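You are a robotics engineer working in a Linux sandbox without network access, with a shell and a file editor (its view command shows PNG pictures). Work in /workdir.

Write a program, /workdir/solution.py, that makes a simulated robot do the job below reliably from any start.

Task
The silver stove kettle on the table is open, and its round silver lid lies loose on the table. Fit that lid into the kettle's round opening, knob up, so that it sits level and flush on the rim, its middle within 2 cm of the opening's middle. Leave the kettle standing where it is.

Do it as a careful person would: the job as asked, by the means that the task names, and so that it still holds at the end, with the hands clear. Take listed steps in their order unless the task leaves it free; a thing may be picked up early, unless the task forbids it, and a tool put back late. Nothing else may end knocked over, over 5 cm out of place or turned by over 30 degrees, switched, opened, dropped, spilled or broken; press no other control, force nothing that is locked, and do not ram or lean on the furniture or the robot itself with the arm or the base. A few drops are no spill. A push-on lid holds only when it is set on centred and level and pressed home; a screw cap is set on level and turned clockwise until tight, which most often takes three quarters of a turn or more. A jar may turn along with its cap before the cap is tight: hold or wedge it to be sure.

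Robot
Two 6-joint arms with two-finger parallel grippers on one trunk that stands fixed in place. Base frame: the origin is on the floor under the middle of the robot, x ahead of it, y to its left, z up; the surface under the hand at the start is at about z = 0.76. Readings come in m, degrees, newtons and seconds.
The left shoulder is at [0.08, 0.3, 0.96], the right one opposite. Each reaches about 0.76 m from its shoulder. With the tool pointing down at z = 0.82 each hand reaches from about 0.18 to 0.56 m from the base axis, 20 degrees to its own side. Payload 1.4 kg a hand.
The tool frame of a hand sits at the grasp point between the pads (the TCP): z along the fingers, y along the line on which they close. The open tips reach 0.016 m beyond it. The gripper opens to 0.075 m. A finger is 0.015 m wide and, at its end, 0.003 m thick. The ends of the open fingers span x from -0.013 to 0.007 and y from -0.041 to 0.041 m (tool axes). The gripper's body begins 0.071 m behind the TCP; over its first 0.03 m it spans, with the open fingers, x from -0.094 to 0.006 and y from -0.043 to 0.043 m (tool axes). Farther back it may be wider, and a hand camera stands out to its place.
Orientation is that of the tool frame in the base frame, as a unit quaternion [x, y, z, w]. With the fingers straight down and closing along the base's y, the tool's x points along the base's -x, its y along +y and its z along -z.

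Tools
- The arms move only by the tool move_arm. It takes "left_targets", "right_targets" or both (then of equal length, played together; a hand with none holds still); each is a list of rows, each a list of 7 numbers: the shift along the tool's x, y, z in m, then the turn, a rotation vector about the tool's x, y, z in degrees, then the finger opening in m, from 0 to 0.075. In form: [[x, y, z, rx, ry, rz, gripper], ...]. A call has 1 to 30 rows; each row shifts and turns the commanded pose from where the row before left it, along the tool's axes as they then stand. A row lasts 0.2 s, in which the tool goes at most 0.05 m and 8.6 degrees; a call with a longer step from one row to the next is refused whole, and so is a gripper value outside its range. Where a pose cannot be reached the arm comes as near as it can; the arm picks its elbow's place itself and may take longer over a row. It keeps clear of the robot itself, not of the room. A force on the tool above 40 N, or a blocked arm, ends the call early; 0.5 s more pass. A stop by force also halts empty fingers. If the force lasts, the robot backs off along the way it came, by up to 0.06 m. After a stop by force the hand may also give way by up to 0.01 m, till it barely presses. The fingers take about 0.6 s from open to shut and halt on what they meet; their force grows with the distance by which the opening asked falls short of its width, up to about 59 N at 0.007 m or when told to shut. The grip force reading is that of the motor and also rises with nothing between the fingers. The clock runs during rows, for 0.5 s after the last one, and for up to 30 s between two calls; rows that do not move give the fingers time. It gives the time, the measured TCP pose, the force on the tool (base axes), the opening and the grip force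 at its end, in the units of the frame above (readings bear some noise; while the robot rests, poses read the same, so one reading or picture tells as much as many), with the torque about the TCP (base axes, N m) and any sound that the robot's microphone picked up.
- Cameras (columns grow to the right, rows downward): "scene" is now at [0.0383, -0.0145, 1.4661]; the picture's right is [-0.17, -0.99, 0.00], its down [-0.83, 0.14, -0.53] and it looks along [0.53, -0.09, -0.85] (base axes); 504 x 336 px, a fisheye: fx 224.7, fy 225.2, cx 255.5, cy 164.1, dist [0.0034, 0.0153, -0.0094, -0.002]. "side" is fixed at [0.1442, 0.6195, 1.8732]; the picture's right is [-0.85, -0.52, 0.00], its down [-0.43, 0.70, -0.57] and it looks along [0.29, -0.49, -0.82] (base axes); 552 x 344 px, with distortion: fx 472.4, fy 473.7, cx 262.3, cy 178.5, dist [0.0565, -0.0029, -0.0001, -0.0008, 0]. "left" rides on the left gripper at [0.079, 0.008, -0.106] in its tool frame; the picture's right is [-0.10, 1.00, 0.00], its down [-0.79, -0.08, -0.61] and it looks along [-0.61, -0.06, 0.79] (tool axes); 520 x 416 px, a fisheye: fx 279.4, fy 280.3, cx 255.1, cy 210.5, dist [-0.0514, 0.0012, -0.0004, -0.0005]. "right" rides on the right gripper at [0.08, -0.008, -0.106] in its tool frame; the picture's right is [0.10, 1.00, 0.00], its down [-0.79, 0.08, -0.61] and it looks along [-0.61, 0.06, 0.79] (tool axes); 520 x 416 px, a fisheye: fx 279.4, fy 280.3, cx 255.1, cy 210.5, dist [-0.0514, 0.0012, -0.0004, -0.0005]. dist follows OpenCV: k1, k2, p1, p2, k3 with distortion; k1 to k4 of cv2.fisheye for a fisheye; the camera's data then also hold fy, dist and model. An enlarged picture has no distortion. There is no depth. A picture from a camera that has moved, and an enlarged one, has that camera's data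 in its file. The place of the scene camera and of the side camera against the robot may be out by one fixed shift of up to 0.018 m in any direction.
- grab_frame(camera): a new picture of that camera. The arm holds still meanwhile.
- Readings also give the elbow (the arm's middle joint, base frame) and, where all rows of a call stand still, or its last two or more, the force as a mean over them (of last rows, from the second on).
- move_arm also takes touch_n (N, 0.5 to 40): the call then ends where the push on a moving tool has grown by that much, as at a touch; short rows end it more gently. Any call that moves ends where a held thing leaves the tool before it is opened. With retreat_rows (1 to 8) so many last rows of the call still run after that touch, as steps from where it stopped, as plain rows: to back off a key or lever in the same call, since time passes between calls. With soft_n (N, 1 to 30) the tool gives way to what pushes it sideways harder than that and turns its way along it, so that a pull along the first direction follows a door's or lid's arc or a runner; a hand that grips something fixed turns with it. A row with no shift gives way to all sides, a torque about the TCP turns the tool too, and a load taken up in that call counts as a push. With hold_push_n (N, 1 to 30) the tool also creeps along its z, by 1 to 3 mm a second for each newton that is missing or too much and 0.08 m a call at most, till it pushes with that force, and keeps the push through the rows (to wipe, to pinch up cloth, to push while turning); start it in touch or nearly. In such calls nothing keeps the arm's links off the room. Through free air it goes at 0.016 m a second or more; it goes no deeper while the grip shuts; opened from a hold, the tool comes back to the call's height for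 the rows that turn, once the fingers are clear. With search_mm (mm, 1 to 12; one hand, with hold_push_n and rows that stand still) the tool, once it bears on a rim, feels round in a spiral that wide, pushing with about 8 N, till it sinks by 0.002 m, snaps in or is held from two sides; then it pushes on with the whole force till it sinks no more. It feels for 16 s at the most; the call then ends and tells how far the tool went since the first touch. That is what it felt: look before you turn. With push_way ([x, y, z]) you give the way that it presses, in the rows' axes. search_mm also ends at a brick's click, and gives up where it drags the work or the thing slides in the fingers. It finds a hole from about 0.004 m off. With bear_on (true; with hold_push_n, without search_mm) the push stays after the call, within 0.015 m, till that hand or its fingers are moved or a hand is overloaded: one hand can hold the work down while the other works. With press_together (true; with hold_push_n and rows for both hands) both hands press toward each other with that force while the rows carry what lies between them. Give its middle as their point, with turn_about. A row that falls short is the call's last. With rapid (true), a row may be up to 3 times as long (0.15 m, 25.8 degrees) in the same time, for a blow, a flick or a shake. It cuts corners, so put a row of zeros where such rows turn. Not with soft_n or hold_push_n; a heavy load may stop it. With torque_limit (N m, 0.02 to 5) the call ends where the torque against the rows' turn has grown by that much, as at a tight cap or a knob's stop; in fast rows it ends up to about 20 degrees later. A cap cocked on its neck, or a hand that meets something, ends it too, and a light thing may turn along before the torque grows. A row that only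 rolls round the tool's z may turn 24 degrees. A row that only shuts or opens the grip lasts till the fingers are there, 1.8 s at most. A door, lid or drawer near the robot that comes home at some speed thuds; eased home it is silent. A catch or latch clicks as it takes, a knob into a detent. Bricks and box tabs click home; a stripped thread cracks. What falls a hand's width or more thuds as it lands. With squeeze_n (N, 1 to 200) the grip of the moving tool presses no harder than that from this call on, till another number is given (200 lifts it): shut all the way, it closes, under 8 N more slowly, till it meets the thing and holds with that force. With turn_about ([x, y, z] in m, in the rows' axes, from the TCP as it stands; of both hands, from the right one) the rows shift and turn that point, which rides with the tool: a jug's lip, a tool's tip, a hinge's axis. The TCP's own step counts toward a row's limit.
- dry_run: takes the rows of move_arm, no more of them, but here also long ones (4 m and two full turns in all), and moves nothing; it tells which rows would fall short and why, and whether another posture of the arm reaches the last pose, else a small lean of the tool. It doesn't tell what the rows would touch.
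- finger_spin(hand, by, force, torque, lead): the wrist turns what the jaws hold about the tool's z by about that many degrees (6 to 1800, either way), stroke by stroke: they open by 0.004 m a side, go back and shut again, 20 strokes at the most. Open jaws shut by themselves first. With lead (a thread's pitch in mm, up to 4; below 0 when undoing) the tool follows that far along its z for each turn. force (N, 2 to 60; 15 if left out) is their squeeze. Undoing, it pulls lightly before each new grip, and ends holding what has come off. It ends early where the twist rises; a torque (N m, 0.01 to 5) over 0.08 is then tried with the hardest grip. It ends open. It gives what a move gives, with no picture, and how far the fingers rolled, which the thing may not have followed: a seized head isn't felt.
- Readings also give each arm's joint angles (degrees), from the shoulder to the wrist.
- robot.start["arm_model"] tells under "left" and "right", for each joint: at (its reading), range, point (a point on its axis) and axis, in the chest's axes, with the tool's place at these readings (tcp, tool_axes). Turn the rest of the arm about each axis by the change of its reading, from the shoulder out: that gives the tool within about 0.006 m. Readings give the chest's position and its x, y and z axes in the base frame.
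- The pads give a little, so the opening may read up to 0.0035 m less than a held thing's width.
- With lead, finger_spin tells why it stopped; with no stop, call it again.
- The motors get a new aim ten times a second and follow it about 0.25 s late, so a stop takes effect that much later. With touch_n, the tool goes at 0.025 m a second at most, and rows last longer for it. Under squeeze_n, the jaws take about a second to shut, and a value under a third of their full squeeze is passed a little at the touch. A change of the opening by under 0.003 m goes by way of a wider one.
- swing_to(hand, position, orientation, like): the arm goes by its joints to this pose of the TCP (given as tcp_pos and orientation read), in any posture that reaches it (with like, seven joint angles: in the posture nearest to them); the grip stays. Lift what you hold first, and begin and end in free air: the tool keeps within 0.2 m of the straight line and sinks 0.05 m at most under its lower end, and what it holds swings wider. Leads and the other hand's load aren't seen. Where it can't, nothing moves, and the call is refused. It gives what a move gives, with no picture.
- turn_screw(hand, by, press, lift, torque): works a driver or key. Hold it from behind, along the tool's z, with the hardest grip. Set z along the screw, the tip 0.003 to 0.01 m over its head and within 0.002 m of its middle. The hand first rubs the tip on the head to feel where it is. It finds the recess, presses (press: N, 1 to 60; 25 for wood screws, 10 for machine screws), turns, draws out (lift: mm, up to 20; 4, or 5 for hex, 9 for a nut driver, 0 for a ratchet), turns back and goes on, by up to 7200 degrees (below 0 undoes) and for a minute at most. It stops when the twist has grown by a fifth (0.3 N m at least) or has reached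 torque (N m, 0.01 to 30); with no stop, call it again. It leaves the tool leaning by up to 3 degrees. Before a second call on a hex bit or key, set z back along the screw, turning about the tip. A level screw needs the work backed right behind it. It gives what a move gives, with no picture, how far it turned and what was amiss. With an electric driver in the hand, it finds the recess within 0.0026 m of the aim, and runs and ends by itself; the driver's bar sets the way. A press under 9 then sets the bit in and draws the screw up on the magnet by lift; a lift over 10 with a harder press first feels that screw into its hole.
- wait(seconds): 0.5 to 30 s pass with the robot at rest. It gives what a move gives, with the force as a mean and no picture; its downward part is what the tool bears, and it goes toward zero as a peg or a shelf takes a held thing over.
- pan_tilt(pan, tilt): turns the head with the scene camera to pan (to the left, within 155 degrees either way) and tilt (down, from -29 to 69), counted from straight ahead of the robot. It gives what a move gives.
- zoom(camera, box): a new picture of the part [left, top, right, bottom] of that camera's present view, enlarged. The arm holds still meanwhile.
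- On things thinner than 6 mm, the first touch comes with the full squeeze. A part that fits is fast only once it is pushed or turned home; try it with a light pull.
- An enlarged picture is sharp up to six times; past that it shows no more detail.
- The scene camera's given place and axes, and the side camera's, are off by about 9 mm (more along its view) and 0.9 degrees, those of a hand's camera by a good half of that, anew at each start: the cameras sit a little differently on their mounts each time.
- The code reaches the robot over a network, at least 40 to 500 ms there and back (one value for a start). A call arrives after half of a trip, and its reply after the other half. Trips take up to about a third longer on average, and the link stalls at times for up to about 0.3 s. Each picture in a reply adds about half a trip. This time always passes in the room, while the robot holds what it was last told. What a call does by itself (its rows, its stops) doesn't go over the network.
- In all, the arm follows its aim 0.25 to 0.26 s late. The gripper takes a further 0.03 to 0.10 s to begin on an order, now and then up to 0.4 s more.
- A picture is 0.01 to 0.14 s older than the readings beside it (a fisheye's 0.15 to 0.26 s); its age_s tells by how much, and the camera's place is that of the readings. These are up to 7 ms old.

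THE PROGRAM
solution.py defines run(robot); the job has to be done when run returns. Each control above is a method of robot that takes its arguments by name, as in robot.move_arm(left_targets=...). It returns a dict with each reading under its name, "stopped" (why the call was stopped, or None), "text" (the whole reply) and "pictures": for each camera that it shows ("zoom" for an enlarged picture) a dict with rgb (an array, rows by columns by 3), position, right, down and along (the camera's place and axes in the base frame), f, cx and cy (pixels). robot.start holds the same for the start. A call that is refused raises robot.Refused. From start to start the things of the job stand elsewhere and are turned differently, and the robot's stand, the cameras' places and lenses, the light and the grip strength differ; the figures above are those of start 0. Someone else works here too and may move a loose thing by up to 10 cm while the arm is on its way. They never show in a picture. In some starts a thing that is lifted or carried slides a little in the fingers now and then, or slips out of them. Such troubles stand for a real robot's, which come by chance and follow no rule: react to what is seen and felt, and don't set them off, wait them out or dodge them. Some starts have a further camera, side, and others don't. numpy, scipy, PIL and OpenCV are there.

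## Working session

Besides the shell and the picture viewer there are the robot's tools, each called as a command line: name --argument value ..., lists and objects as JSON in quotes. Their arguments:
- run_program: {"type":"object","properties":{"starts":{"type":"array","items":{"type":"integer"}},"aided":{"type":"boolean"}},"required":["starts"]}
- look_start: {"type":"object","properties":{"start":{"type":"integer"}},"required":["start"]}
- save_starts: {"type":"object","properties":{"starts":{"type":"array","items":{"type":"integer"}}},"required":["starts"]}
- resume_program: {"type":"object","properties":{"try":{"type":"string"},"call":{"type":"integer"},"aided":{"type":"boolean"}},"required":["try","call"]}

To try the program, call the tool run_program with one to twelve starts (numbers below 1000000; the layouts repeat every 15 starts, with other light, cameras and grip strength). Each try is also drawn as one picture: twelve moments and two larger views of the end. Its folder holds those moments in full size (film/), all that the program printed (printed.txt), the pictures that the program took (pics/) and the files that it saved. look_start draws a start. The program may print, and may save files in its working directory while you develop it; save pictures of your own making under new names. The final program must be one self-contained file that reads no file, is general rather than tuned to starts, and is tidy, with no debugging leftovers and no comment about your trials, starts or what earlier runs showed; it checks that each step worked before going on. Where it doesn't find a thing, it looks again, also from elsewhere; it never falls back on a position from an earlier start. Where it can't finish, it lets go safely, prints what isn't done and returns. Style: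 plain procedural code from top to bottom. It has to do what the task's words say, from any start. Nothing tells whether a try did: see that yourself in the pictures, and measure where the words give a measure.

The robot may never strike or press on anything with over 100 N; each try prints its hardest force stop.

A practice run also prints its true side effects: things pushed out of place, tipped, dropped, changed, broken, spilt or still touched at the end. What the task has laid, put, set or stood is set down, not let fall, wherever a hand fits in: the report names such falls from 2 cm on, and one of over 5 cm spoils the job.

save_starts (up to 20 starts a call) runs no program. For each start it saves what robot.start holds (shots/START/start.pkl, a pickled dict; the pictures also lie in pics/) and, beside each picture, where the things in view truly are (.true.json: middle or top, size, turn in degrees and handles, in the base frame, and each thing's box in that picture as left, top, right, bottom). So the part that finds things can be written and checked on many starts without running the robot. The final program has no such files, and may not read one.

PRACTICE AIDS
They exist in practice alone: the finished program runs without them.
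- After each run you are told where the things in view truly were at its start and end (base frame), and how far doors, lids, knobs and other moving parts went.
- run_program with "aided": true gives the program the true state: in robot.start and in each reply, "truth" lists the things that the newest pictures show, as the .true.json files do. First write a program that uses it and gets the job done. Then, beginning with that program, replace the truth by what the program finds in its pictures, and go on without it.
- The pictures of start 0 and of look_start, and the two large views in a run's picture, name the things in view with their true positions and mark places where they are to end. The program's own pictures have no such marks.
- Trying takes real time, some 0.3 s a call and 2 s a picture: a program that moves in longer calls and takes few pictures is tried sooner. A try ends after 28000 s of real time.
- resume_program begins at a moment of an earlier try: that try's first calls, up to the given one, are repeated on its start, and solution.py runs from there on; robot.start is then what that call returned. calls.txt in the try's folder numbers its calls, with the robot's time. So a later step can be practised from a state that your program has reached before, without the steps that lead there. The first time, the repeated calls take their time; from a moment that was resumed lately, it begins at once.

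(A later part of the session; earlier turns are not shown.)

```bash
cd /workdir && ls && cat build.sh && wc -l src/*.py solution.py && cat dev/brief.sh
```

```text
build.sh
core.py
dev
geo.py
kin.py
lib.py
pics
reach.py
runs
sheet.py
shots
solution.py
src
src_v1
src_v2
src_v3
start0
t2.py
t3.py
t_seat.py
v
#!/bin/sh
cd /workdir/src
cat p0_head.py p1_shapes.py p2_see.py p3_arm.py p4_plan.py p5_look.py p6_task.py > ../core.py
if [ "$1" = final ]; then cp ../core.py ../solution.py; else cat ../core.py dev_log.py $2 > ../solution.py; fi
cd ..; python3 -c "import solution"
    68 src/dev_log.py
    85 src/p0_head.py
   107 src/p1_shapes.py
   144 src/p2_see.py
   152 src/p3_arm.py
   155 src/p4_plan.py
   176 src/p5_look.py
   304 src/p6_task.py
    20 src/x1.py
    20 src/x2.py
    30 src/x3.py
    10 src/x4.py
     8 src/x5.py
    11 src/x6.py
     9 src/x7.py
  1191 solution.py
  2490 total
#!/bin/sh
grep -v "fit#\|entry \|  drive " $1/log.txt | sed 's/offset \[[^]]*\]//' | cut -c1-200
```

```bash
cd /workdir && cat src/p0_head.py src/p1_shapes.py src/p2_see.py
```

```text
"""Fit the loose silver lid into the stove kettle's opening.

The kettle's handle arches over the opening, so the lid is held by its knob and brought in from the
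side, tilted. Its low edge is set on the rim, and a light grip lets it hinge down until it lies flush.
Things are found by matching outlines of their shapes to the edges in the pictures.
"""
from types import SimpleNamespace

import cv2
import numpy as np
from scipy.spatial.transform import Rotation

ACROSS, UP = np.array([0.0, 1.0, 0.0]), np.array([0.0, 0.0, 1.0])
TABLE = 0.76  # lengths are in metres
RIM_RADIUS, RIM_HEIGHT = 0.044, 0.1255
FLANGE_RADIUS, FLANGE_HEIGHT = 0.0435, 0.007
KNOB_HEIGHT = 0.033
SEATED_KNOB = RIM_HEIGHT - FLANGE_HEIGHT + KNOB_HEIGHT
GRASP = np.array([-0.001, 0.0, 0.005])  # the knob's place between the pads, in tool axes
PICK_PITCH = 38.0
WIDE, OPEN, LOOSE, SHUT = 0.075, 0.055, 0.035, 0.0
FIRM_SQUEEZE, LIGHT_SQUEEZE = 25, 2
SAG = np.radians([0.0, 1.2, 1.5, 1.8, 0.0, 0.0])  # true joint angles less their readings
FRICTION = np.radians([0.27, 0.42, 0.4, 0.42, 0.33, 0.3])  # how far a moving joint trails its aim


class Setback(Exception):
    """A step did not work out."""


# ---------------------------------------------------------------- geometry (a pose is a place and a rotation matrix)

def unit(v):
    return v / (np.linalg.norm(v, axis=-1, keepdims=True) + 1e-12)


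def turn(v):
    return Rotation.from_rotvec(v).as_matrix()


def turn_vector(R):
    return Rotation.from_matrix(R).as_rotvec()


def angle_between(a, b):
    return np.degrees(np.arccos(np.clip(unit(a) @ unit(b), -1, 1)))


def ahead(heading):
    return np.array([np.cos(np.radians(heading)), np.sin(np.radians(heading)), 0.0])


def tool_axes(heading, pitch):
    """Fingers pointing `pitch` degrees below the level, closing sideways, with the camera underneath."""
    z = np.cos(np.radians(pitch)) * ahead(heading) - np.sin(np.radians(pitch)) * UP
    y = ahead(heading + 90)
    return np.c_[np.cross(y, z), y, z]


def compose(a, b):
    return a[0] + a[1] @ b[0], a[1] @ b[1]


def inverse(a):
    return -a[1].T @ a[0], a[1].T


def placed(pose, points):
    return pose[0] + points @ pose[1].T


def knob_of(lid):
    return placed(lid, KNOB_HEIGHT * UP)


def circle(radius, height, count=24):
    a = np.arange(count) * 2 * np.pi / count
    return np.c_[radius * np.cos(a), radius * np.sin(a), height + 0 * a]


def corners(*spans):
    """All combinations of three lists of values, as rows."""
    return np.stack(np.meshgrid(*spans), -1).reshape(-1, 3)


# ---------------------------------------------------------------- shapes

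def join(*parts):
    return {name: np.concatenate([part[name] for part in parts]) for name in parts[0]}


def swept(centre, axis, radius, slope=0.0, facing=UP, within=180, dark=0, weight=1.0):
    """A round surface, given by cross-sections. Its outline counts where the surface's normal lies `within`
    so many degrees of `facing`. `dark` is 1 if it is darker than what lies beyond, -1 if lighter, else 0."""
    ones = np.ones(len(centre))
    part = dict(centre=centre, axis=unit(axis) + 0 * centre, facing=unit(facing) + 0 * centre, radius=radius * ones,
                slope=slope * ones, limit=np.cos(np.radians(within)) * ones, dark=dark * ones, weight=weight * ones)
    return join(dict(part, side=ones), dict(part, side=-ones))


def ring(radius, height, bead, rise, within, count, **look):
    """A level ring with a round bead, of which the part counts that faces `rise` degrees above outward."""
    out = circle(1, 0, count)
    facing = np.cos(np.radians(rise)) * out + np.sin(np.radians(rise)) * UP
    return swept(radius * out + height * UP, np.cross(UP, out), bead, 0.0, facing, within, **look)


def tube(points, radius, count, **look):
    lengths = np.r_[0, np.cumsum(np.linalg.norm(np.diff(points, axis=0), axis=1))]
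    s = np.linspace(0, lengths[-1], count)
    centre = np.stack([np.interp(s, lengths, column) for column in np.transpose(points)], -1)
    radius = np.interp(s, lengths, radius + 0 * lengths)
    return swept(centre, np.gradient(centre, axis=0), radius, -np.gradient(radius, s), **look)


def turned(heights, radii, count, **look):
    """A body of revolution about the upright axis."""
    return tube(np.outer(heights, UP), np.array(radii), count, **look)


def handle_shape():
    """The kettle's dark grip, oval with rounded ends, and the two straps that carry it."""
    a, cap = np.linspace(-0.667, 0.667, 27), np.radians(np.arange(10, 81, 10))
    arc = np.c_[0.0775 * np.sin(a), 0 * a, 0.2134 - 0.0775 * (1 - np.cos(a)) + 0.001 * a ** 4]
    along = np.c_[np.cos(a), 0 * a, -np.sin(a)]
    strap = np.c_[[0.0613, 0.065, 0.0668, 0.0648, 0.0593], np.zeros(5), [0.118, 0.133, 0.151, 0.167, 0.181]]
    parts = []
    for flank in (-ACROSS, ACROSS):
        look = dict(facing=flank, within=90, dark=1, weight=1.5)
        parts.append(swept(arc + 0.0022 * flank, along, 0.0105, **look))
        for end, out in ((arc[0], -along[0]), (arc[-1], along[-1])):
            parts.append(swept(end + 0.0022 * flank + 0.0143 * np.outer(np.sin(cap), out), out,
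                               0.005 + 0.0054 * np.cos(cap), 0.378 * np.tan(cap), **look))
            parts.append(tube(strap * [np.sign(end[0]), 1, 1] + 0.0068 * flank, 0.0007, 8,
                              facing=flank, within=90, weight=0.3))
    return join(*parts)


def spout_shape():
    """The kettle's spout with its dark mouth."""
    neck = [[-0.0839, 0, 0.0754], [-0.0988, 0, 0.0997], [-0.1186, 0, 0.1253]]
    lean = turn(-0.675 * ACROSS)
    out = circle(1, 0, 20) @ lean.T
    mouth = [-0.1243, 0, 0.1316] + 0.0105 * out
    return join(tube(neck, np.array([0.017, 0.0156, 0.0122]), 10, weight=0.7),
                swept(mouth, np.cross(lean @ UP, out), 0, facing=out, within=90, dark=1, weight=1.5))


def finger_shape(opening):
    """The edges of both fingers, in tool axes."""
    inner = np.array([[0.005, 0, 0.016], [-0.0048, 0, 0.016], [-0.0156, 0, 0.005], [-0.0386, 0, -0.03]])
    outer = np.array([[0.007, 0.0018, 0.015], [0.007, 0.0066, -0.0127], [0.007, 0.0151, -0.033]])
    tip = np.array([[0.0056, 0.0008, 0.016], [0.0056, 0.0018, 0.016]])
    parts = []
    for s in (-1, 1):
        a, b, c = ((edge + opening / 2 * ACROSS) * [1, s, 1] for edge in (inner, outer, tip))
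        parts += [tube(a, 0, 20, facing=-s * ACROSS, within=90, weight=0.5),
                  tube(b, 0, 20, facing=s * ACROSS, within=90, dark=1), tube(c, 0, 2, within=90, dark=1, weight=3)]
    return join(*parts)


HANDLE = handle_shape()
OPEN_KETTLE = join(
    HANDLE,
    ring(0.0449, 0.1241, 0.0015, 135, 45, 64, dark=-1),  # rim, from inside
    ring(0.0462, 0.1235, 0, 225, 45, 64, dark=-1, weight=0.5))
KETTLE_FROM_ABOVE = join(
    HANDLE,
    spout_shape(),
    ring(0.0447, RIM_HEIGHT, 0, 180, 90, 64, weight=1.5),  # opening
    ring(0.0965, 0.0054, 0.004, -45, 45, 64, weight=0.5),  # foot
    ring(0.0895, 0.0324, 0.01, 10, 12, 64, weight=0.5),  # belly
    turned([0.045, 0.075, 0.102], [0.0994, 0.087, 0.0697], 10, weight=0.3))  # shoulder
LID_TOP = join(
    ring(0.0073, 0.034, 0.003, 70, 40, 16, dark=1),  # knob
    turned([0.0175, 0.0235, 0.0262, 0.029, 0.032, 0.035, 0.0363],
           [0.0056, 0.005, 0.0063, 0.0109, 0.0115, 0.0109, 0.0096], 22, dark=1),
    ring(0.0478, 0.0084, 0.0012, 0, 60, 96),  # edge
    ring(0.0487, 0.0095, 0, -80, 15, 64),
    ring(0.0485, FLANGE_HEIGHT, 0, -80, 15, 64))
LID_FROM_SIDE = join(LID_TOP, ring(0.0432, 0, 0, -75, 25, 64))
LID_FROM_ABOVE = join(
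    ring(0.0061, 0.0311, 0.0055, 40, 50, 32, dark=1, weight=1.5),  # knob
    ring(0.0478, 0.0084, 0.0012, 0, 90, 72))  # edge
SMALL_LID = ring(0.042, 0.008, 0.001, 0, 90, 72)

LID_HULL = np.vstack([circle(0.046, -0.002), circle(0.051, 0.009), circle(0.03, 0.017), circle(0.012, 0.037)])
KETTLE_HULL = np.vstack([circle(0.1, 0), circle(0.1, 0.04), circle(0.05, 0.13), corners([-0.06, 0.06], [0], [0.215])])
FINGER_HULL = np.vstack([corners([-0.007, 0.008], [-0.001, 0.004], [0.017]),
                         corners([-0.07, 0.008], [-0.001, 0.026], [-0.05])])


# ---------------------------------------------------------------- matching shapes to pictures

def camera_pose(pic):
    return np.array(pic["position"], float), np.array([pic["right"], pic["down"], pic["along"]], float).T


def project(pic, points):
    x, y, z = np.moveaxis((points - pic["pose"][0]) @ pic["pose"][1], -1, 0)
    if pic.get("model") == "fisheye":
        r = np.hypot(x, y) + 1e-9
        t = np.arctan2(r, z)
        scale = t * np.polyval([*pic["dist"][::-1], 1], t * t) / r
    else:
        scale = 1 / np.maximum(z, 0.01)
    return np.stack([pic["cx"] + pic["f"] * x * scale, pic["cy"] + pic.get("fy", pic["f"]) * y * scale], -1)


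def zoom_on(robot, lens, points):
    """An enlarged picture of the part of a camera's view that holds the points."""
    pixel, size = project(lens, points), np.array(lens["rgb"].shape[1::-1])
    low, high = np.clip(pixel.min(0), 0, size - 1), np.clip(pixel.max(0), 0, size - 1)
    if (high - low).min() < 8:
        raise Setback(f"the {lens['name']} camera does not face what it is to see")
    pic = robot.zoom(camera=lens["name"], box=np.r_[low, high].tolist())["pictures"]["zoom"]
    return dict(pic, pose=lens["pose"], hidden=np.zeros(pic["rgb"].shape[:2], np.uint8))


def hide(pic, points):
    """Leave out of the matching whatever the hull of these points covers."""
    cv2.fillConvexPoly(pic["hidden"], cv2.convexHull(np.rint(project(pic, points)).astype(np.int32)), 1)


def outline(pic, shape, p, R):
    """A shape's outline at one pose or many: its points, normals, pixels, normals in the picture and weights."""
    w = (pic["pose"][0] - p)[..., None, :] @ R - shape["centre"]
    along = (w * shape["axis"]).sum(-1)
    w = w - along[..., None] * shape["axis"]
    far = np.linalg.norm(w, axis=-1) + 1e-9
    c = (shape["radius"] - shape["slope"] * along) / far
    s = shape["side"] * np.sqrt(np.maximum(1 - c * c, 0))
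    out = (c[..., None] * w + s[..., None] * np.cross(shape["axis"], w)) / far[..., None]
    normal = unit(out + shape["slope"][:, None] * shape["axis"])
    shows = (np.abs(c) < 1) & ((normal * shape["facing"]).sum(-1) >= shape["limit"])
    points = (shape["centre"] + shape["radius"][:, None] * out) @ np.swapaxes(R, -1, -2) + p[..., None, :]
    normal = normal @ np.swapaxes(R, -1, -2)
    return points, normal, project(pic, points), unit(normal @ pic["pose"][1][:, :2]), shows * shape["weight"]


def in_view(pic, pixel):
    h, w = pic["hidden"].shape
    u, v = (np.rint(np.clip(pixel[..., k], 0, size - 1)).astype(int) for k, size in enumerate((w, h)))
    return u, v, (u > 1) & (v > 1) & (u < w - 2) & (v < h - 2) & (pic["hidden"][v, u] == 0)


def gradients(pic, blur):
    """The slopes of a picture's brightness, relative to the brightness round about."""
    grey = cv2.GaussianBlur(pic["rgb"].astype(np.float32).mean(2), (0, 0), blur)
    level = cv2.GaussianBlur(grey, (0, 0), 6 * blur) + 12
    return np.dstack([cv2.Sobel(grey, cv2.CV_32F, dx, 1 - dx) / level for dx in (1, 0)]) * np.float32(0.31 * blur)


def nearest_edges(slopes, dark, pixel, way, reach):
    """For each outline pixel, how far along its normal the best edge lies, and how clear that edge is."""
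    steps = np.arange(-reach, reach + 1)
    at = (pixel[:, None] + steps[:, None] * way[:, None]).astype(np.float32)
    g = cv2.remap(slopes, at[..., 0], at[..., 1], cv2.INTER_LINEAR)
    size, rise, dark = np.hypot(g[..., 0], g[..., 1]) + 1e-6, (g * way[:, None]).sum(-1), dark[:, None]
    rise = np.where(dark == 0, np.abs(rise), np.maximum(rise * dark, 0))
    clear = rise / np.hypot(size, np.where(dark == 0, 0.05, 0.2)) * (rise / size) ** 6
    clear[:, 1:-1] *= (rise[:, 1:-1] >= rise[:, :-2]) & (rise[:, 1:-1] > rise[:, 2:])
    row, best = np.arange(len(pixel)), 1 + np.argmax((clear * (1 - 0.5 * (steps / reach) ** 2))[:, 1:-1], 1)
    a, b, c = (rise[row, best + k] for k in (-1, 0, 1))
    return steps[best] + np.clip(0.5 * (a - c) / np.minimum(a - 2 * b + c, -1e-9), -1, 1), clear[row, best]


def refine(pic, slopes, shape, pose, guess, doubt, reaches):
    """Pull a pose onto the picture's edges. Gives the pose and the share of the outline that lies on edges."""
    p, R = pose
    eye, axes = pic["pose"]
    for reach in reaches:
        points, normal, pixel, way, weight = outline(pic, shape, p, R)
        size = np.abs((points - eye) @ axes[:, 2]) * np.linalg.norm(normal @ axes[:, :2], axis=1) / pic["f"]
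        offset, clear = nearest_edges(slopes, shape["dark"], pixel, way, int(np.clip(reach / np.median(size), 3, 60)))
        whole, weight = weight.sum(), weight * in_view(pic, pixel)[2]
        J, miss = np.c_[normal, np.cross(points - p, normal)], offset * size
        pull = np.r_[guess[0] - p, turn_vector(guess[1] @ R.T)]
        noise, step = np.hypot(0.2 * reach, 0.6 * size), np.zeros(6)
        for _ in range(4):
            w = weight * clear / (1 + ((miss - J @ step) / noise) ** 2) ** 1.5 / (2.5 * noise) ** 2
            step = np.linalg.solve((J.T * w) @ J + np.diag(doubt ** -2), (J.T * w) @ miss + pull / doubt ** 2)
        p, R = p + step[:3], turn(step[3:]) @ R
    match = clear / (1 + ((miss - J @ step) / np.hypot(0.0005, size)) ** 4)
    return (p, R), (weight * match).sum() / max(weight.sum(), 0.4 * whole, 1)


def direction_maps(pic, play):
    """How well an edge is met within `play` pixels: 16 directions of either sign, then 16 from dark to light."""
    g = gradients(pic, max(1.0, 0.15 * play))
    size = np.hypot(g[..., 0], g[..., 1]) + 1e-6
    disc = cv2.getStructuringElement(cv2.MORPH_ELLIPSE, (2 * int(0.7 * play) + 1,) * 2)
    rises = [g @ np.float32(ahead(a)[:2]) / size for a in np.arange(16) * 22.5]
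    maps = [c ** 8 * size ** 2 / (size ** 2 + 0.15 ** 2) for c in rises[:8]]
    maps += [np.maximum(c, 0) ** 8 * size ** 2 / (size ** 2 + 0.4 ** 2) for c in rises]
    maps = [cv2.blur(cv2.dilate(m, disc), (2 * int(0.7 * play) + 1,) * 2) for m in maps]
    return np.array(maps[:8] + maps)


def rate_poses(pic, maps, shape, p, R):
    """How well a shape's outline meets edges, for each of many poses."""
    scores = []
    for i in range(0, len(p), 500):
        _, _, pixel, way, weight = outline(pic, shape, p[i:i + 500], R[i:i + 500])
        u, v, shown = in_view(pic, pixel)
        sector = np.rint(np.arctan2(way[..., 1], way[..., 0]) * 8 / np.pi).astype(int) + 8 * (shape["dark"] < 0)
        met = np.where(shown, maps[sector % 16 + 16 * (shape["dark"] != 0), v, u], 0.2)
        scores.append((met * weight).sum(1) / (weight.sum(1) + 1))
    return np.concatenate(scores)


def locate(pic, shape, guess, span, count, play, doubt=None):
    """Search for a shape within `span` of a guessed pose (three shifts in m, three turns in degrees) by `count`
    trials that may each miss by `play` metres. Gives the best pose and the share of its outline that is seen."""
    rng = np.random.default_rng(0)
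    metric = np.repeat([1, np.pi / 180], 3)
    span, doubt = span * metric, (np.multiply(span, 0.6) if doubt is None else doubt) * metric
    pivot = shape["centre"].mean(0)[2] * UP
    shape, guess = dict(shape, centre=shape["centre"] - pivot), (placed(guess, pivot), guess[1])
    shows = outline(pic, shape, *guess)[4] > 0 if span[:2].max() < 0.1 else shape["weight"] > 0
    coarse = {name: column[shows][::3] for name, column in shape.items()}
    scale = pic["f"] / np.linalg.norm(guess[0] - pic["pose"][0])
    trials = rng.uniform(-1, 1, (count, 6)) * span
    for width, rounds in ((play, 2), (0.5 * play, 1)):
        maps = direction_maps(pic, max(1.5, width * scale))
        for _ in range(rounds):
            scores = rate_poses(pic, maps, coarse, guess[0] + trials[:, :3], turn(trials[:, 3:]) @ guess[1])
            best = trials[np.argsort(-scores)[:40]]
            jitter = np.minimum(0.3 * span, width * np.repeat([0.8, 12], 3))
            trials = np.vstack([best, np.repeat(best, 30, 0) + rng.normal(size=(1200, 6)) * jitter])
    slopes, reaches = gradients(pic, 1.2), play * np.array([1, 1, 0.7, 0.5, 0.4, 0.3, 0.25, 0.2])
    pose, support = max((refine(pic, slopes, shape, (guess[0] + t[:3], turn(t[3:]) @ guess[1]), guess, doubt, reaches)
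                         for t in np.vstack([best[::5], np.zeros(6)])), key=lambda fit: fit[1])
    return (placed(pose, -pivot), pose[1]), support
```

```bash
cd /workdir && cat src/p3_arm.py src/p4_plan.py
```

```text
# ---------------------------------------------------------------- the arms

def joints_for(arm, p, R):
    """The six joint angles for a tool pose, with the elbow up; out of reach, the elbow comes out straight."""
    wrist = p + R @ arm.wrist - arm.base
    yaw = np.arctan2(wrist[1], wrist[0])
    M = turn(-yaw * UP) @ R @ np.diag([-1.0, 1.0, -1.0])
    pitch, side = np.arctan2(M[0, 2], M[2, 2]), np.arcsin(np.clip(-M[1, 2], -1, 1))
    out = np.hypot(*wrist[:2]) + arm.drop * np.sin(pitch) - arm.shoulder[0]
    up = wrist[2] + arm.drop * np.cos(pitch) - arm.shoulder[1]
    a, b, d = arm.upper, arm.fore, np.hypot(out, up)
    lean = np.arctan2(out, up) - np.arccos(np.clip((a * a + d * d - b * b) / (2 * a * d), -1, 1))
    bend = np.arccos(np.clip((d * d - a * a - b * b) / (2 * a * b), -1, 1))
    return np.array([yaw, lean, bend, pitch - lean - bend, side, np.arctan2(M[1, 0], M[1, 1])])


def chain(arm, q):
    """Tool place and axes, elbow and forearm end for rows of joint angles."""
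    out = np.c_[np.cos(q[:, 0]), np.sin(q[:, 0]), 0 * q[:, 0]]
    slant = np.cumsum(q[:, 1:4], 1)
    links = np.sin(slant)[..., None] * out[:, None] + np.cos(slant)[..., None] * UP
    elbow = arm.base + arm.shoulder[0] * out + arm.shoulder[1] * UP + arm.upper * links[:, 0]
    end = elbow + arm.fore * links[:, 1]
    R = Rotation.from_euler("ZYX", np.c_[q[:, 0], slant[:, 2], q[:, 4]]).as_matrix()
    R = R @ turn(q[:, 5:] * UP) @ np.diag([-1.0, 1.0, -1.0])
    return end - arm.drop * links[:, 2] - R @ arm.wrist, R, elbow, end


def pose_for(arm, q):
    p, R = chain(arm, q[None])[:2]
    return p[0], R[0]


def true_joints(arm):
    return arm.q + arm.offset


def tool_pose(arm):
    return pose_for(arm, true_joints(arm))


def read_pose(reply, side):
    return np.array(reply[side + "_tcp_pos"]), Rotation.from_quat(reply[side + "_orientation"]).as_matrix()


def new_arm(start, side):
    """An arm's measures and state. `q` and `aim` are its joints as read and as commanded, `offset` is what they
    read too little, `lid` is the held lid's pose in tool axes, and `way_out` lists the postures to retreat by."""
    model, lens = start["arm_model"][side], start["pictures"][side]
    six = [0, 1, 3, 4, 5, 6]
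    point, axis = np.array(model["point"])[six] + start["chest position"], np.array(model["axis"])[six]
    tool = np.array(model["tcp"]) + start["chest position"], np.array(model["tool_axes"]).T
    wrist = point[5] + axis[5] * ((point[4] - point[5]) @ axis[5])
    arm = SimpleNamespace(
        side=side, base=point[0], shoulder=(np.hypot(*(point[1] - point[0])[:2]), point[1, 2] - point[0, 2]),
        upper=np.linalg.norm(point[2] - point[1]), fore=np.linalg.norm(point[3] - point[2]),
        drop=np.linalg.norm(wrist - point[3]), wrist=placed(inverse(tool), wrist),
        lens=lens, mount=compose(inverse(read_pose(start, side)), camera_pose(lens)),
        offset=SAG.copy(), lead=np.array([-FRICTION, FRICTION]), width=start[side + "_width"], grip=WIDE,
        lid=None, calibrated=False)
    sense = np.sign([axis[0, 2], 1, 1, 1, axis[4, 0], axis[5, 2]])[:, None]
    play = np.radians(np.array(model["range"])[six] - np.array(model["at"])[six, None])
    arm.low, arm.high = np.sort(joints_for(arm, *tool)[:, None] + sense * play).T
    arm.q = arm.aim = joints_for(arm, *read_pose(start, side))
    p, R = tool_pose(arm)
    rise = [joints_for(arm, p + shift, R) for shift in ([-0.125, 0, 0.09], [-0.05, 0, 0.06])]
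    arm.way_out = [rest_joints(arm)] + rise
    return arm


def rest_joints(arm, dip=0):
    """A posture with the hand raised and aside, where the head's camera sees past it."""
    outward = np.sign(arm.base[1])
    return joints_for(arm, np.array([0.31, 0.44 * outward, TABLE + 0.23]), tool_axes(25 * outward, 48 + dip))


def slack(arm, q):
    """Degrees left to the nearest joint limit, over rows of true joint angles; 3 mm of reach count as one."""
    q = np.atleast_2d(q)
    reach = (arm.upper + arm.fore) * (1 - np.cos(np.maximum(q[:, 2].min(), 0) / 2)) / 0.003 - 1
    return min(reach, np.degrees(np.minimum(q - arm.offset - arm.low, arm.high - q + arm.offset).min()))


def held_knob(arm):
    return placed(tool_pose(arm), knob_of(arm.lid))


def knob_at(arm, place, heading, pitch):
    """The joint angles that bring the held knob, or else the spot meant for it, to a place."""
    R = tool_axes(heading, pitch)
    return joints_for(arm, place - R @ (GRASP if arm.lid is None else knob_of(arm.lid)), R)


def rows_along(arm, aims, pace):
    """Rows for move_arm that lead from the present aim through further aims, at most `pace` metres each."""
    path = [arm.aim]
    for aim in aims:
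        p, R = chain(arm, np.linspace(path[-1], aim, 9))[:2]
        far = np.linalg.norm(np.diff(p, axis=0), axis=1).max() / pace
        swung = np.linalg.norm(turn_vector(np.swapaxes(R[:-1], 1, 2) @ R[1:]), axis=1).max() / min(0.12, 5 * pace)
        path.extend(np.linspace(path[-1], aim, 2 + int(8 * max(far, swung)))[1:])
    p, R = chain(arm, np.array(path))[:2]
    shifts = (np.diff(p, axis=0)[:, None] @ R[:-1])[:, 0]
    turns = np.degrees(turn_vector(np.swapaxes(R[:-1], 1, 2) @ R[1:]))
    return np.c_[shifts, turns, np.full(len(shifts), arm.grip)].tolist(), path[1:]


def send(robot, arm, rows, aim, **options):
    """Play rows that end at an aim, take in the readings, and check that the arm got through with its load."""
    reply = robot.move_arm(**{arm.side + "_targets": rows}, **options)
    arm.q, arm.width = joints_for(arm, *read_pose(reply, arm.side)), reply[arm.side + "_width"]
    stop = reply["stopped"] or ("out of reach" if "out of reach" in reply["text"] else "")
    arm.aim = arm.q if stop else aim
    if arm.lid is not None and (arm.width < 0.008 or "left the tool" in stop):
        arm.lid = None
        raise Setback("the lid slipped out of the fingers")
    if stop:
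        raise Setback(f"the {arm.side} arm stopped short ({stop})")


def drive(robot, arm, waypoints, pace=0.025, touching=False):
    """Go through true joint angles, aiming ahead of each joint by what its friction holds it back."""
    aims, last, lead = [], arm.q, arm.aim - arm.q
    for q in waypoints:
        q = np.clip(q - arm.offset, arm.low, arm.high)
        sense = np.sign(q - last) * (np.abs(q - last) > np.radians(0.08))
        lead = np.where(sense == 0, lead, np.where(sense > 0, arm.lead[1], arm.lead[0]))
        aims += [last + lead, q + lead]
        last = q
    rows, path = rows_along(arm, aims + aims[-1:], pace)
    for i in range(0, len(rows), 30):
        send(robot, arm, rows[i:i + 30], path[:i + 30][-1])
    if not touching:
        trail = np.clip(arm.aim - arm.q, -np.radians(2), np.radians(2))
        arm.lead += [np.where(sense == s, 0.7 * (trail - arm.lead[k]), 0) for k, s in enumerate((-1, 1))]


def settle(robot, arm, q, within=0.0015, pace=0.01):
    """Go to true joint angles and correct until the readings put the tool there."""
    if slack(arm, q) < 0:
        raise Setback(f"the {arm.side} arm cannot reach")
    for _ in range(5):
        drive(robot, arm, [q], pace)
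        if np.linalg.norm(tool_pose(arm)[0] - pose_for(arm, q)[0]) < within:
            break


def set_grip(robot, arm, opening, squeeze=FIRM_SQUEEZE):
    arm.grip = opening
    send(robot, arm, [[0.0] * 6 + [opening]] * 5, arm.aim, squeeze_n=squeeze)


# ---------------------------------------------------------------- planning

# Balls that enclose things, as x, y, z and radius in their own axes.
HAND_BALLS = np.array([[0, y, 0.005, 0.012] for y in (-0.03, 0.03)]
                      + [[-0.015, y, -0.025, 0.022] for y in (-0.032, 0.032)]
                      + [[x, y, -0.072, 0.027] for x in (-0.013, -0.075) for y in (-0.035, 0.035)]
                      + [[-0.044, 0, z, 0.045] for z in (-0.11, -0.15, -0.19)]
                      + [[0.035, 0, -0.128, 0.015], [0.086, 0, -0.115, 0.019]])
LID_BALLS = np.c_[circle(0.036, 0.006, 8), np.full(8, 0.014)]
KETTLE_BALLS = np.array(
    [[0, 0, 0.025, 0.102], [0, 0, 0.065, 0.078], [-0.095, 0, 0.09, 0.022], [-0.118, 0, 0.122, 0.016]]
    + [[0.066 * np.sin(a), 0, 0.148 + 0.066 * np.cos(a), 0.013] for a in np.linspace(-1.7, 1.7, 11)])
TRUNK_BALLS = np.array([[0.08, y, z, 0.06] for y in (-0.3, 0.3) for z in (0.92, 0.99)]
                       + [[0, 0, z, 0.06] for z in np.arange(0.95, 1.5, 0.08)])
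DECK_FRONT, DECK_TOP = 0.16, 0.89  # the robot's own base


def placed_balls(pose, balls):
    return np.c_[placed(pose, balls[:, :3]), balls[:, 3]]


def arm_balls(arm, q):
    """Centres (for each row of joint angles) and radii of the balls round hand, load and forearm."""
    p, R, elbow, end = chain(arm, q)
    hand = HAND_BALLS if arm.lid is None else np.vstack([HAND_BALLS, placed_balls(arm.lid, LID_BALLS)])
    forearm = end[:, None] + np.linspace(0, 0.6, 4)[:, None] * (elbow - end)[:, None]
    return (np.concatenate([p[:, None] + hand[:, :3] @ np.swapaxes(R, 1, 2), forearm], 1),
            np.r_[hand[:, 3], np.full(4, 0.045)])


def surroundings(scene, arm, kettle=True, lid=True):
    """The balls that an arm has to keep clear of, and how far ahead a wall may stand."""
    other = scene.arms["left" if arm.side == "right" else "right"]
    centres, radii = arm_balls(other, true_joints(other)[None])
    balls = [TRUNK_BALLS, np.c_[centres[0], radii]] + [[[*place, 0.047]] for place in scene.others]
    if kettle:
        balls.append(placed_balls(scene.kettle, KETTLE_BALLS))
    if lid and scene.lid is not None and arm.lid is None:
        balls.append([[*scene.lid[0], 0.05]])
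    return np.vstack(balls), scene.wall


def clearance(arm, q, around, table=True):
    """The least gap between the arm and what is around it, for each row of true joint angles."""
    balls, wall = around
    centres, radii = arm_balls(arm, np.atleast_2d(q))
    x, z = centres[..., 0], centres[..., 2]
    gap = (np.linalg.norm(centres[:, :, None] - balls[:, :3], axis=-1) - balls[:, 3]).min(2)
    gap = np.minimum.reduce([gap, wall - x, np.maximum(x - DECK_FRONT, z - DECK_TOP)] + [z - TABLE] * table)
    return (gap - radii).min(1)


def is_free(arm, a, b, around, margin):
    """Whether the way between two postures keeps the margin, or at least the gap that its ends have."""
    gaps = clearance(arm, np.linspace(a, b, 4 + int(np.abs(b - a).max() / 0.05)), around)
    share = np.linspace(0, 1, len(gaps)) * np.abs(b - a).max()
    needed = np.minimum(margin, np.minimum(gaps[0] + 0.05 * share, gaps[-1] + 0.05 * share[::-1]) - 0.003)
    return bool((gaps >= needed).all())


def route(arm, start, goal, around, margin=0.04):
    """Waypoints to a goal: straight if that is free, else short and low by one or two postures between."""
    if is_free(arm, start, goal, around, margin):
        return [goal]
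    rng = np.random.default_rng(0)
    vias = [joints_for(arm, rng.uniform([0.25, -0.5, TABLE + 0.1], [0.65, 0.6, TABLE + 0.42]),
                       tool_axes(rng.uniform(-100, 100), rng.uniform(5, 45))) for _ in range(1500)]
    vias += [a + rng.uniform() * (goal - a) * rng.uniform(0, 1, 6) + rng.normal(0, 0.15, 6) for a in [start] * 1000]
    vias = np.array([q for q in vias if slack(arm, q) > 5])
    vias = vias[clearance(arm, vias, around) > margin]
    p, R = chain(arm, np.vstack([vias, start, goal]))[:2]
    marks = np.c_[p, 0.1 * R.reshape(-1, 9)]
    toll = 0.5 * p[:-2, 2] + np.maximum(0.4 - p[:-2, 0], 0) + 0.3 * np.abs(R[:-2, 2, 1])
    costs = [np.linalg.norm(marks[:-2] - end, axis=1) + toll for end in marks[-2:]]
    near = np.argsort(costs[0] + costs[1])[:500]
    first, last = ([i for i in near if is_free(arm, end, vias[i], around, margin)] for end in (start, goal))
    pairs = [(costs[0][i] + np.linalg.norm(marks[i] - marks[j]) + costs[1][j], i, j) for i in first for j in last]
    for _, i, j in sorted(pairs)[:5000]:
        if is_free(arm, vias[i], vias[j], around, margin):
            return [vias[i], goal] if i == j else [vias[i], vias[j], goal]
    raise Setback(f"no free way for the {arm.side} arm")


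def travel(robot, scene, arm, goal):
    drive(robot, arm, route(arm, true_joints(arm), goal, surroundings(scene, arm)))


def pick_postures(arm, lid, heading):
    """Postures for taking the lid from the table: a first look, just short of the knob, and at the knob."""
    return [knob_at(arm, knob_of(lid) - back * ahead(heading) + up * UP, heading, PICK_PITCH)
            for back, up in ((0.04, 0.075), (0.02, 0.022), (0, 0))]


def plan_pick(scene, arm, lid, like=None):
    """The best heading for taking the lid, with its rating; a rating below zero means that there is none."""
    around, options = surroundings(scene, arm, lid=False), []
    for heading in range(-100, 101, 5):
        q = np.array(pick_postures(arm, lid, heading))
        room = min(slack(arm, q) - 3, 300 * (clearance(arm, q, around, table=False).min() - 0.012), 15)
        strain = np.degrees(abs(q[2, 4])) if like is None else abs(heading - like)
        options.append((room, room - 0.03 * strain, heading))
    room, _, heading = max(options, key=lambda option: option[1])
    return room, heading


def plan_spot(scene, arm):
    """A place for the held lid, which both arms reach if that can be, and a heading. It lies between the kettle
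    and where the lid was first found, since the table is sure to be there."""
    options = []
    for share in np.linspace(0, 0.6, 13):
        place = scene.home + share * (scene.kettle[0] - scene.home) + 0.015 * ahead(0)
        gaps = [np.linalg.norm(place - p) - 0.1 for p in scene.others]
        gap = min(gaps + [np.linalg.norm(place - scene.kettle[0]) - 0.15])
        plans = {side: plan_pick(scene, scene.arms[side], (place, np.eye(3))) for side in scene.arms}
        room, heading = plans[arm.side]
        both = min(plan[0] for plan in plans.values())
        options.append((min(room, 400 * gap, 8) + 0.3 * np.clip(both, -5, 5), place, heading))
    return max(options, key=lambda option: option[0])[1:]


def stand_off(scene, arm, heading, pitch, back, up, freedom):
    """The roomiest posture before the kettle whose heading and pitch differ by `freedom` degrees at most.
    A hand that dips is raised too, so that its camera still sees the handle past the lid."""
    options = [(yaw, dip) for yaw in np.linspace(-freedom, freedom, 9) for dip in np.linspace(0, 0.6 * freedom, 4)]
    q = np.array([knob_at(arm, scene.kettle[0] - back * ahead(heading + yaw) + (up + 0.015 * back * dip) * UP,
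                          heading + yaw, pitch + dip) for yaw, dip in options])
    gaps = clearance(arm, q, surroundings(scene, arm, kettle=False, lid=False))
    room = np.minimum([slack(arm, row) - 3 for row in q], 400 * gaps)
    best = np.argmax(np.minimum(room, 8) - 0.15 * np.abs(options).sum(1))
    return q[best], room[best]


def plan_entry(scene, arm, near=None):
    """The best way in under the handle: the hand's heading and pitch, the postures to look from, to duck and to
    stand just before the handle, and the room to spare, which is below zero if there is no way."""
    square = np.degrees(np.arctan2(scene.kettle[1][1, 1], scene.kettle[1][0, 1]))
    sides = [h for h in (square, square - 180 * np.sign(square)) if near is None or ahead(h) @ ahead(near) > 0]
    around, options = surroundings(scene, arm, kettle=False, lid=False), []
    for heading, skew, pitch in corners(sides, range(-24, 25, 3), [4, 7, 11]):
        q = np.array([knob_at(arm, scene.kettle[0] - back * ahead(heading + skew) + up * UP, heading + skew, pitch)
                      for back, up in ((0.04, 0.185), (0, SEATED_KNOB))])
        headroom = 15 - 0.45 * abs(skew) - 0.7 * (pitch - 5)
        rooms = np.array([slack(arm, q) - 1, 400 * clearance(arm, q, around).min(), headroom])
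        merit = -np.exp(-rooms / [3, 3, 6]).sum() - 0.03 * abs(pitch - 7)
        options.append(SimpleNamespace(heading=heading + skew, pitch=pitch, room=rooms.min(), merit=merit))
    options = sorted(options, key=lambda entry: -entry.merit)[:8]
    for entry in options:
        entry.look, far = stand_off(scene, arm, entry.heading, entry.pitch, 0.13, 0.24, 32)
        entry.duck, middle = stand_off(scene, arm, entry.heading, entry.pitch, 0.085, 0.176, 16)
        entry.before, close = stand_off(scene, arm, entry.heading, entry.pitch, 0.06, 0.179, 12)
        entry.room = min(entry.room, far, middle, close)
        entry.merit -= 0.5 * (np.exp(-far / 3) + np.exp(-close / 3))
    return max(options, key=lambda entry: entry.merit)
```

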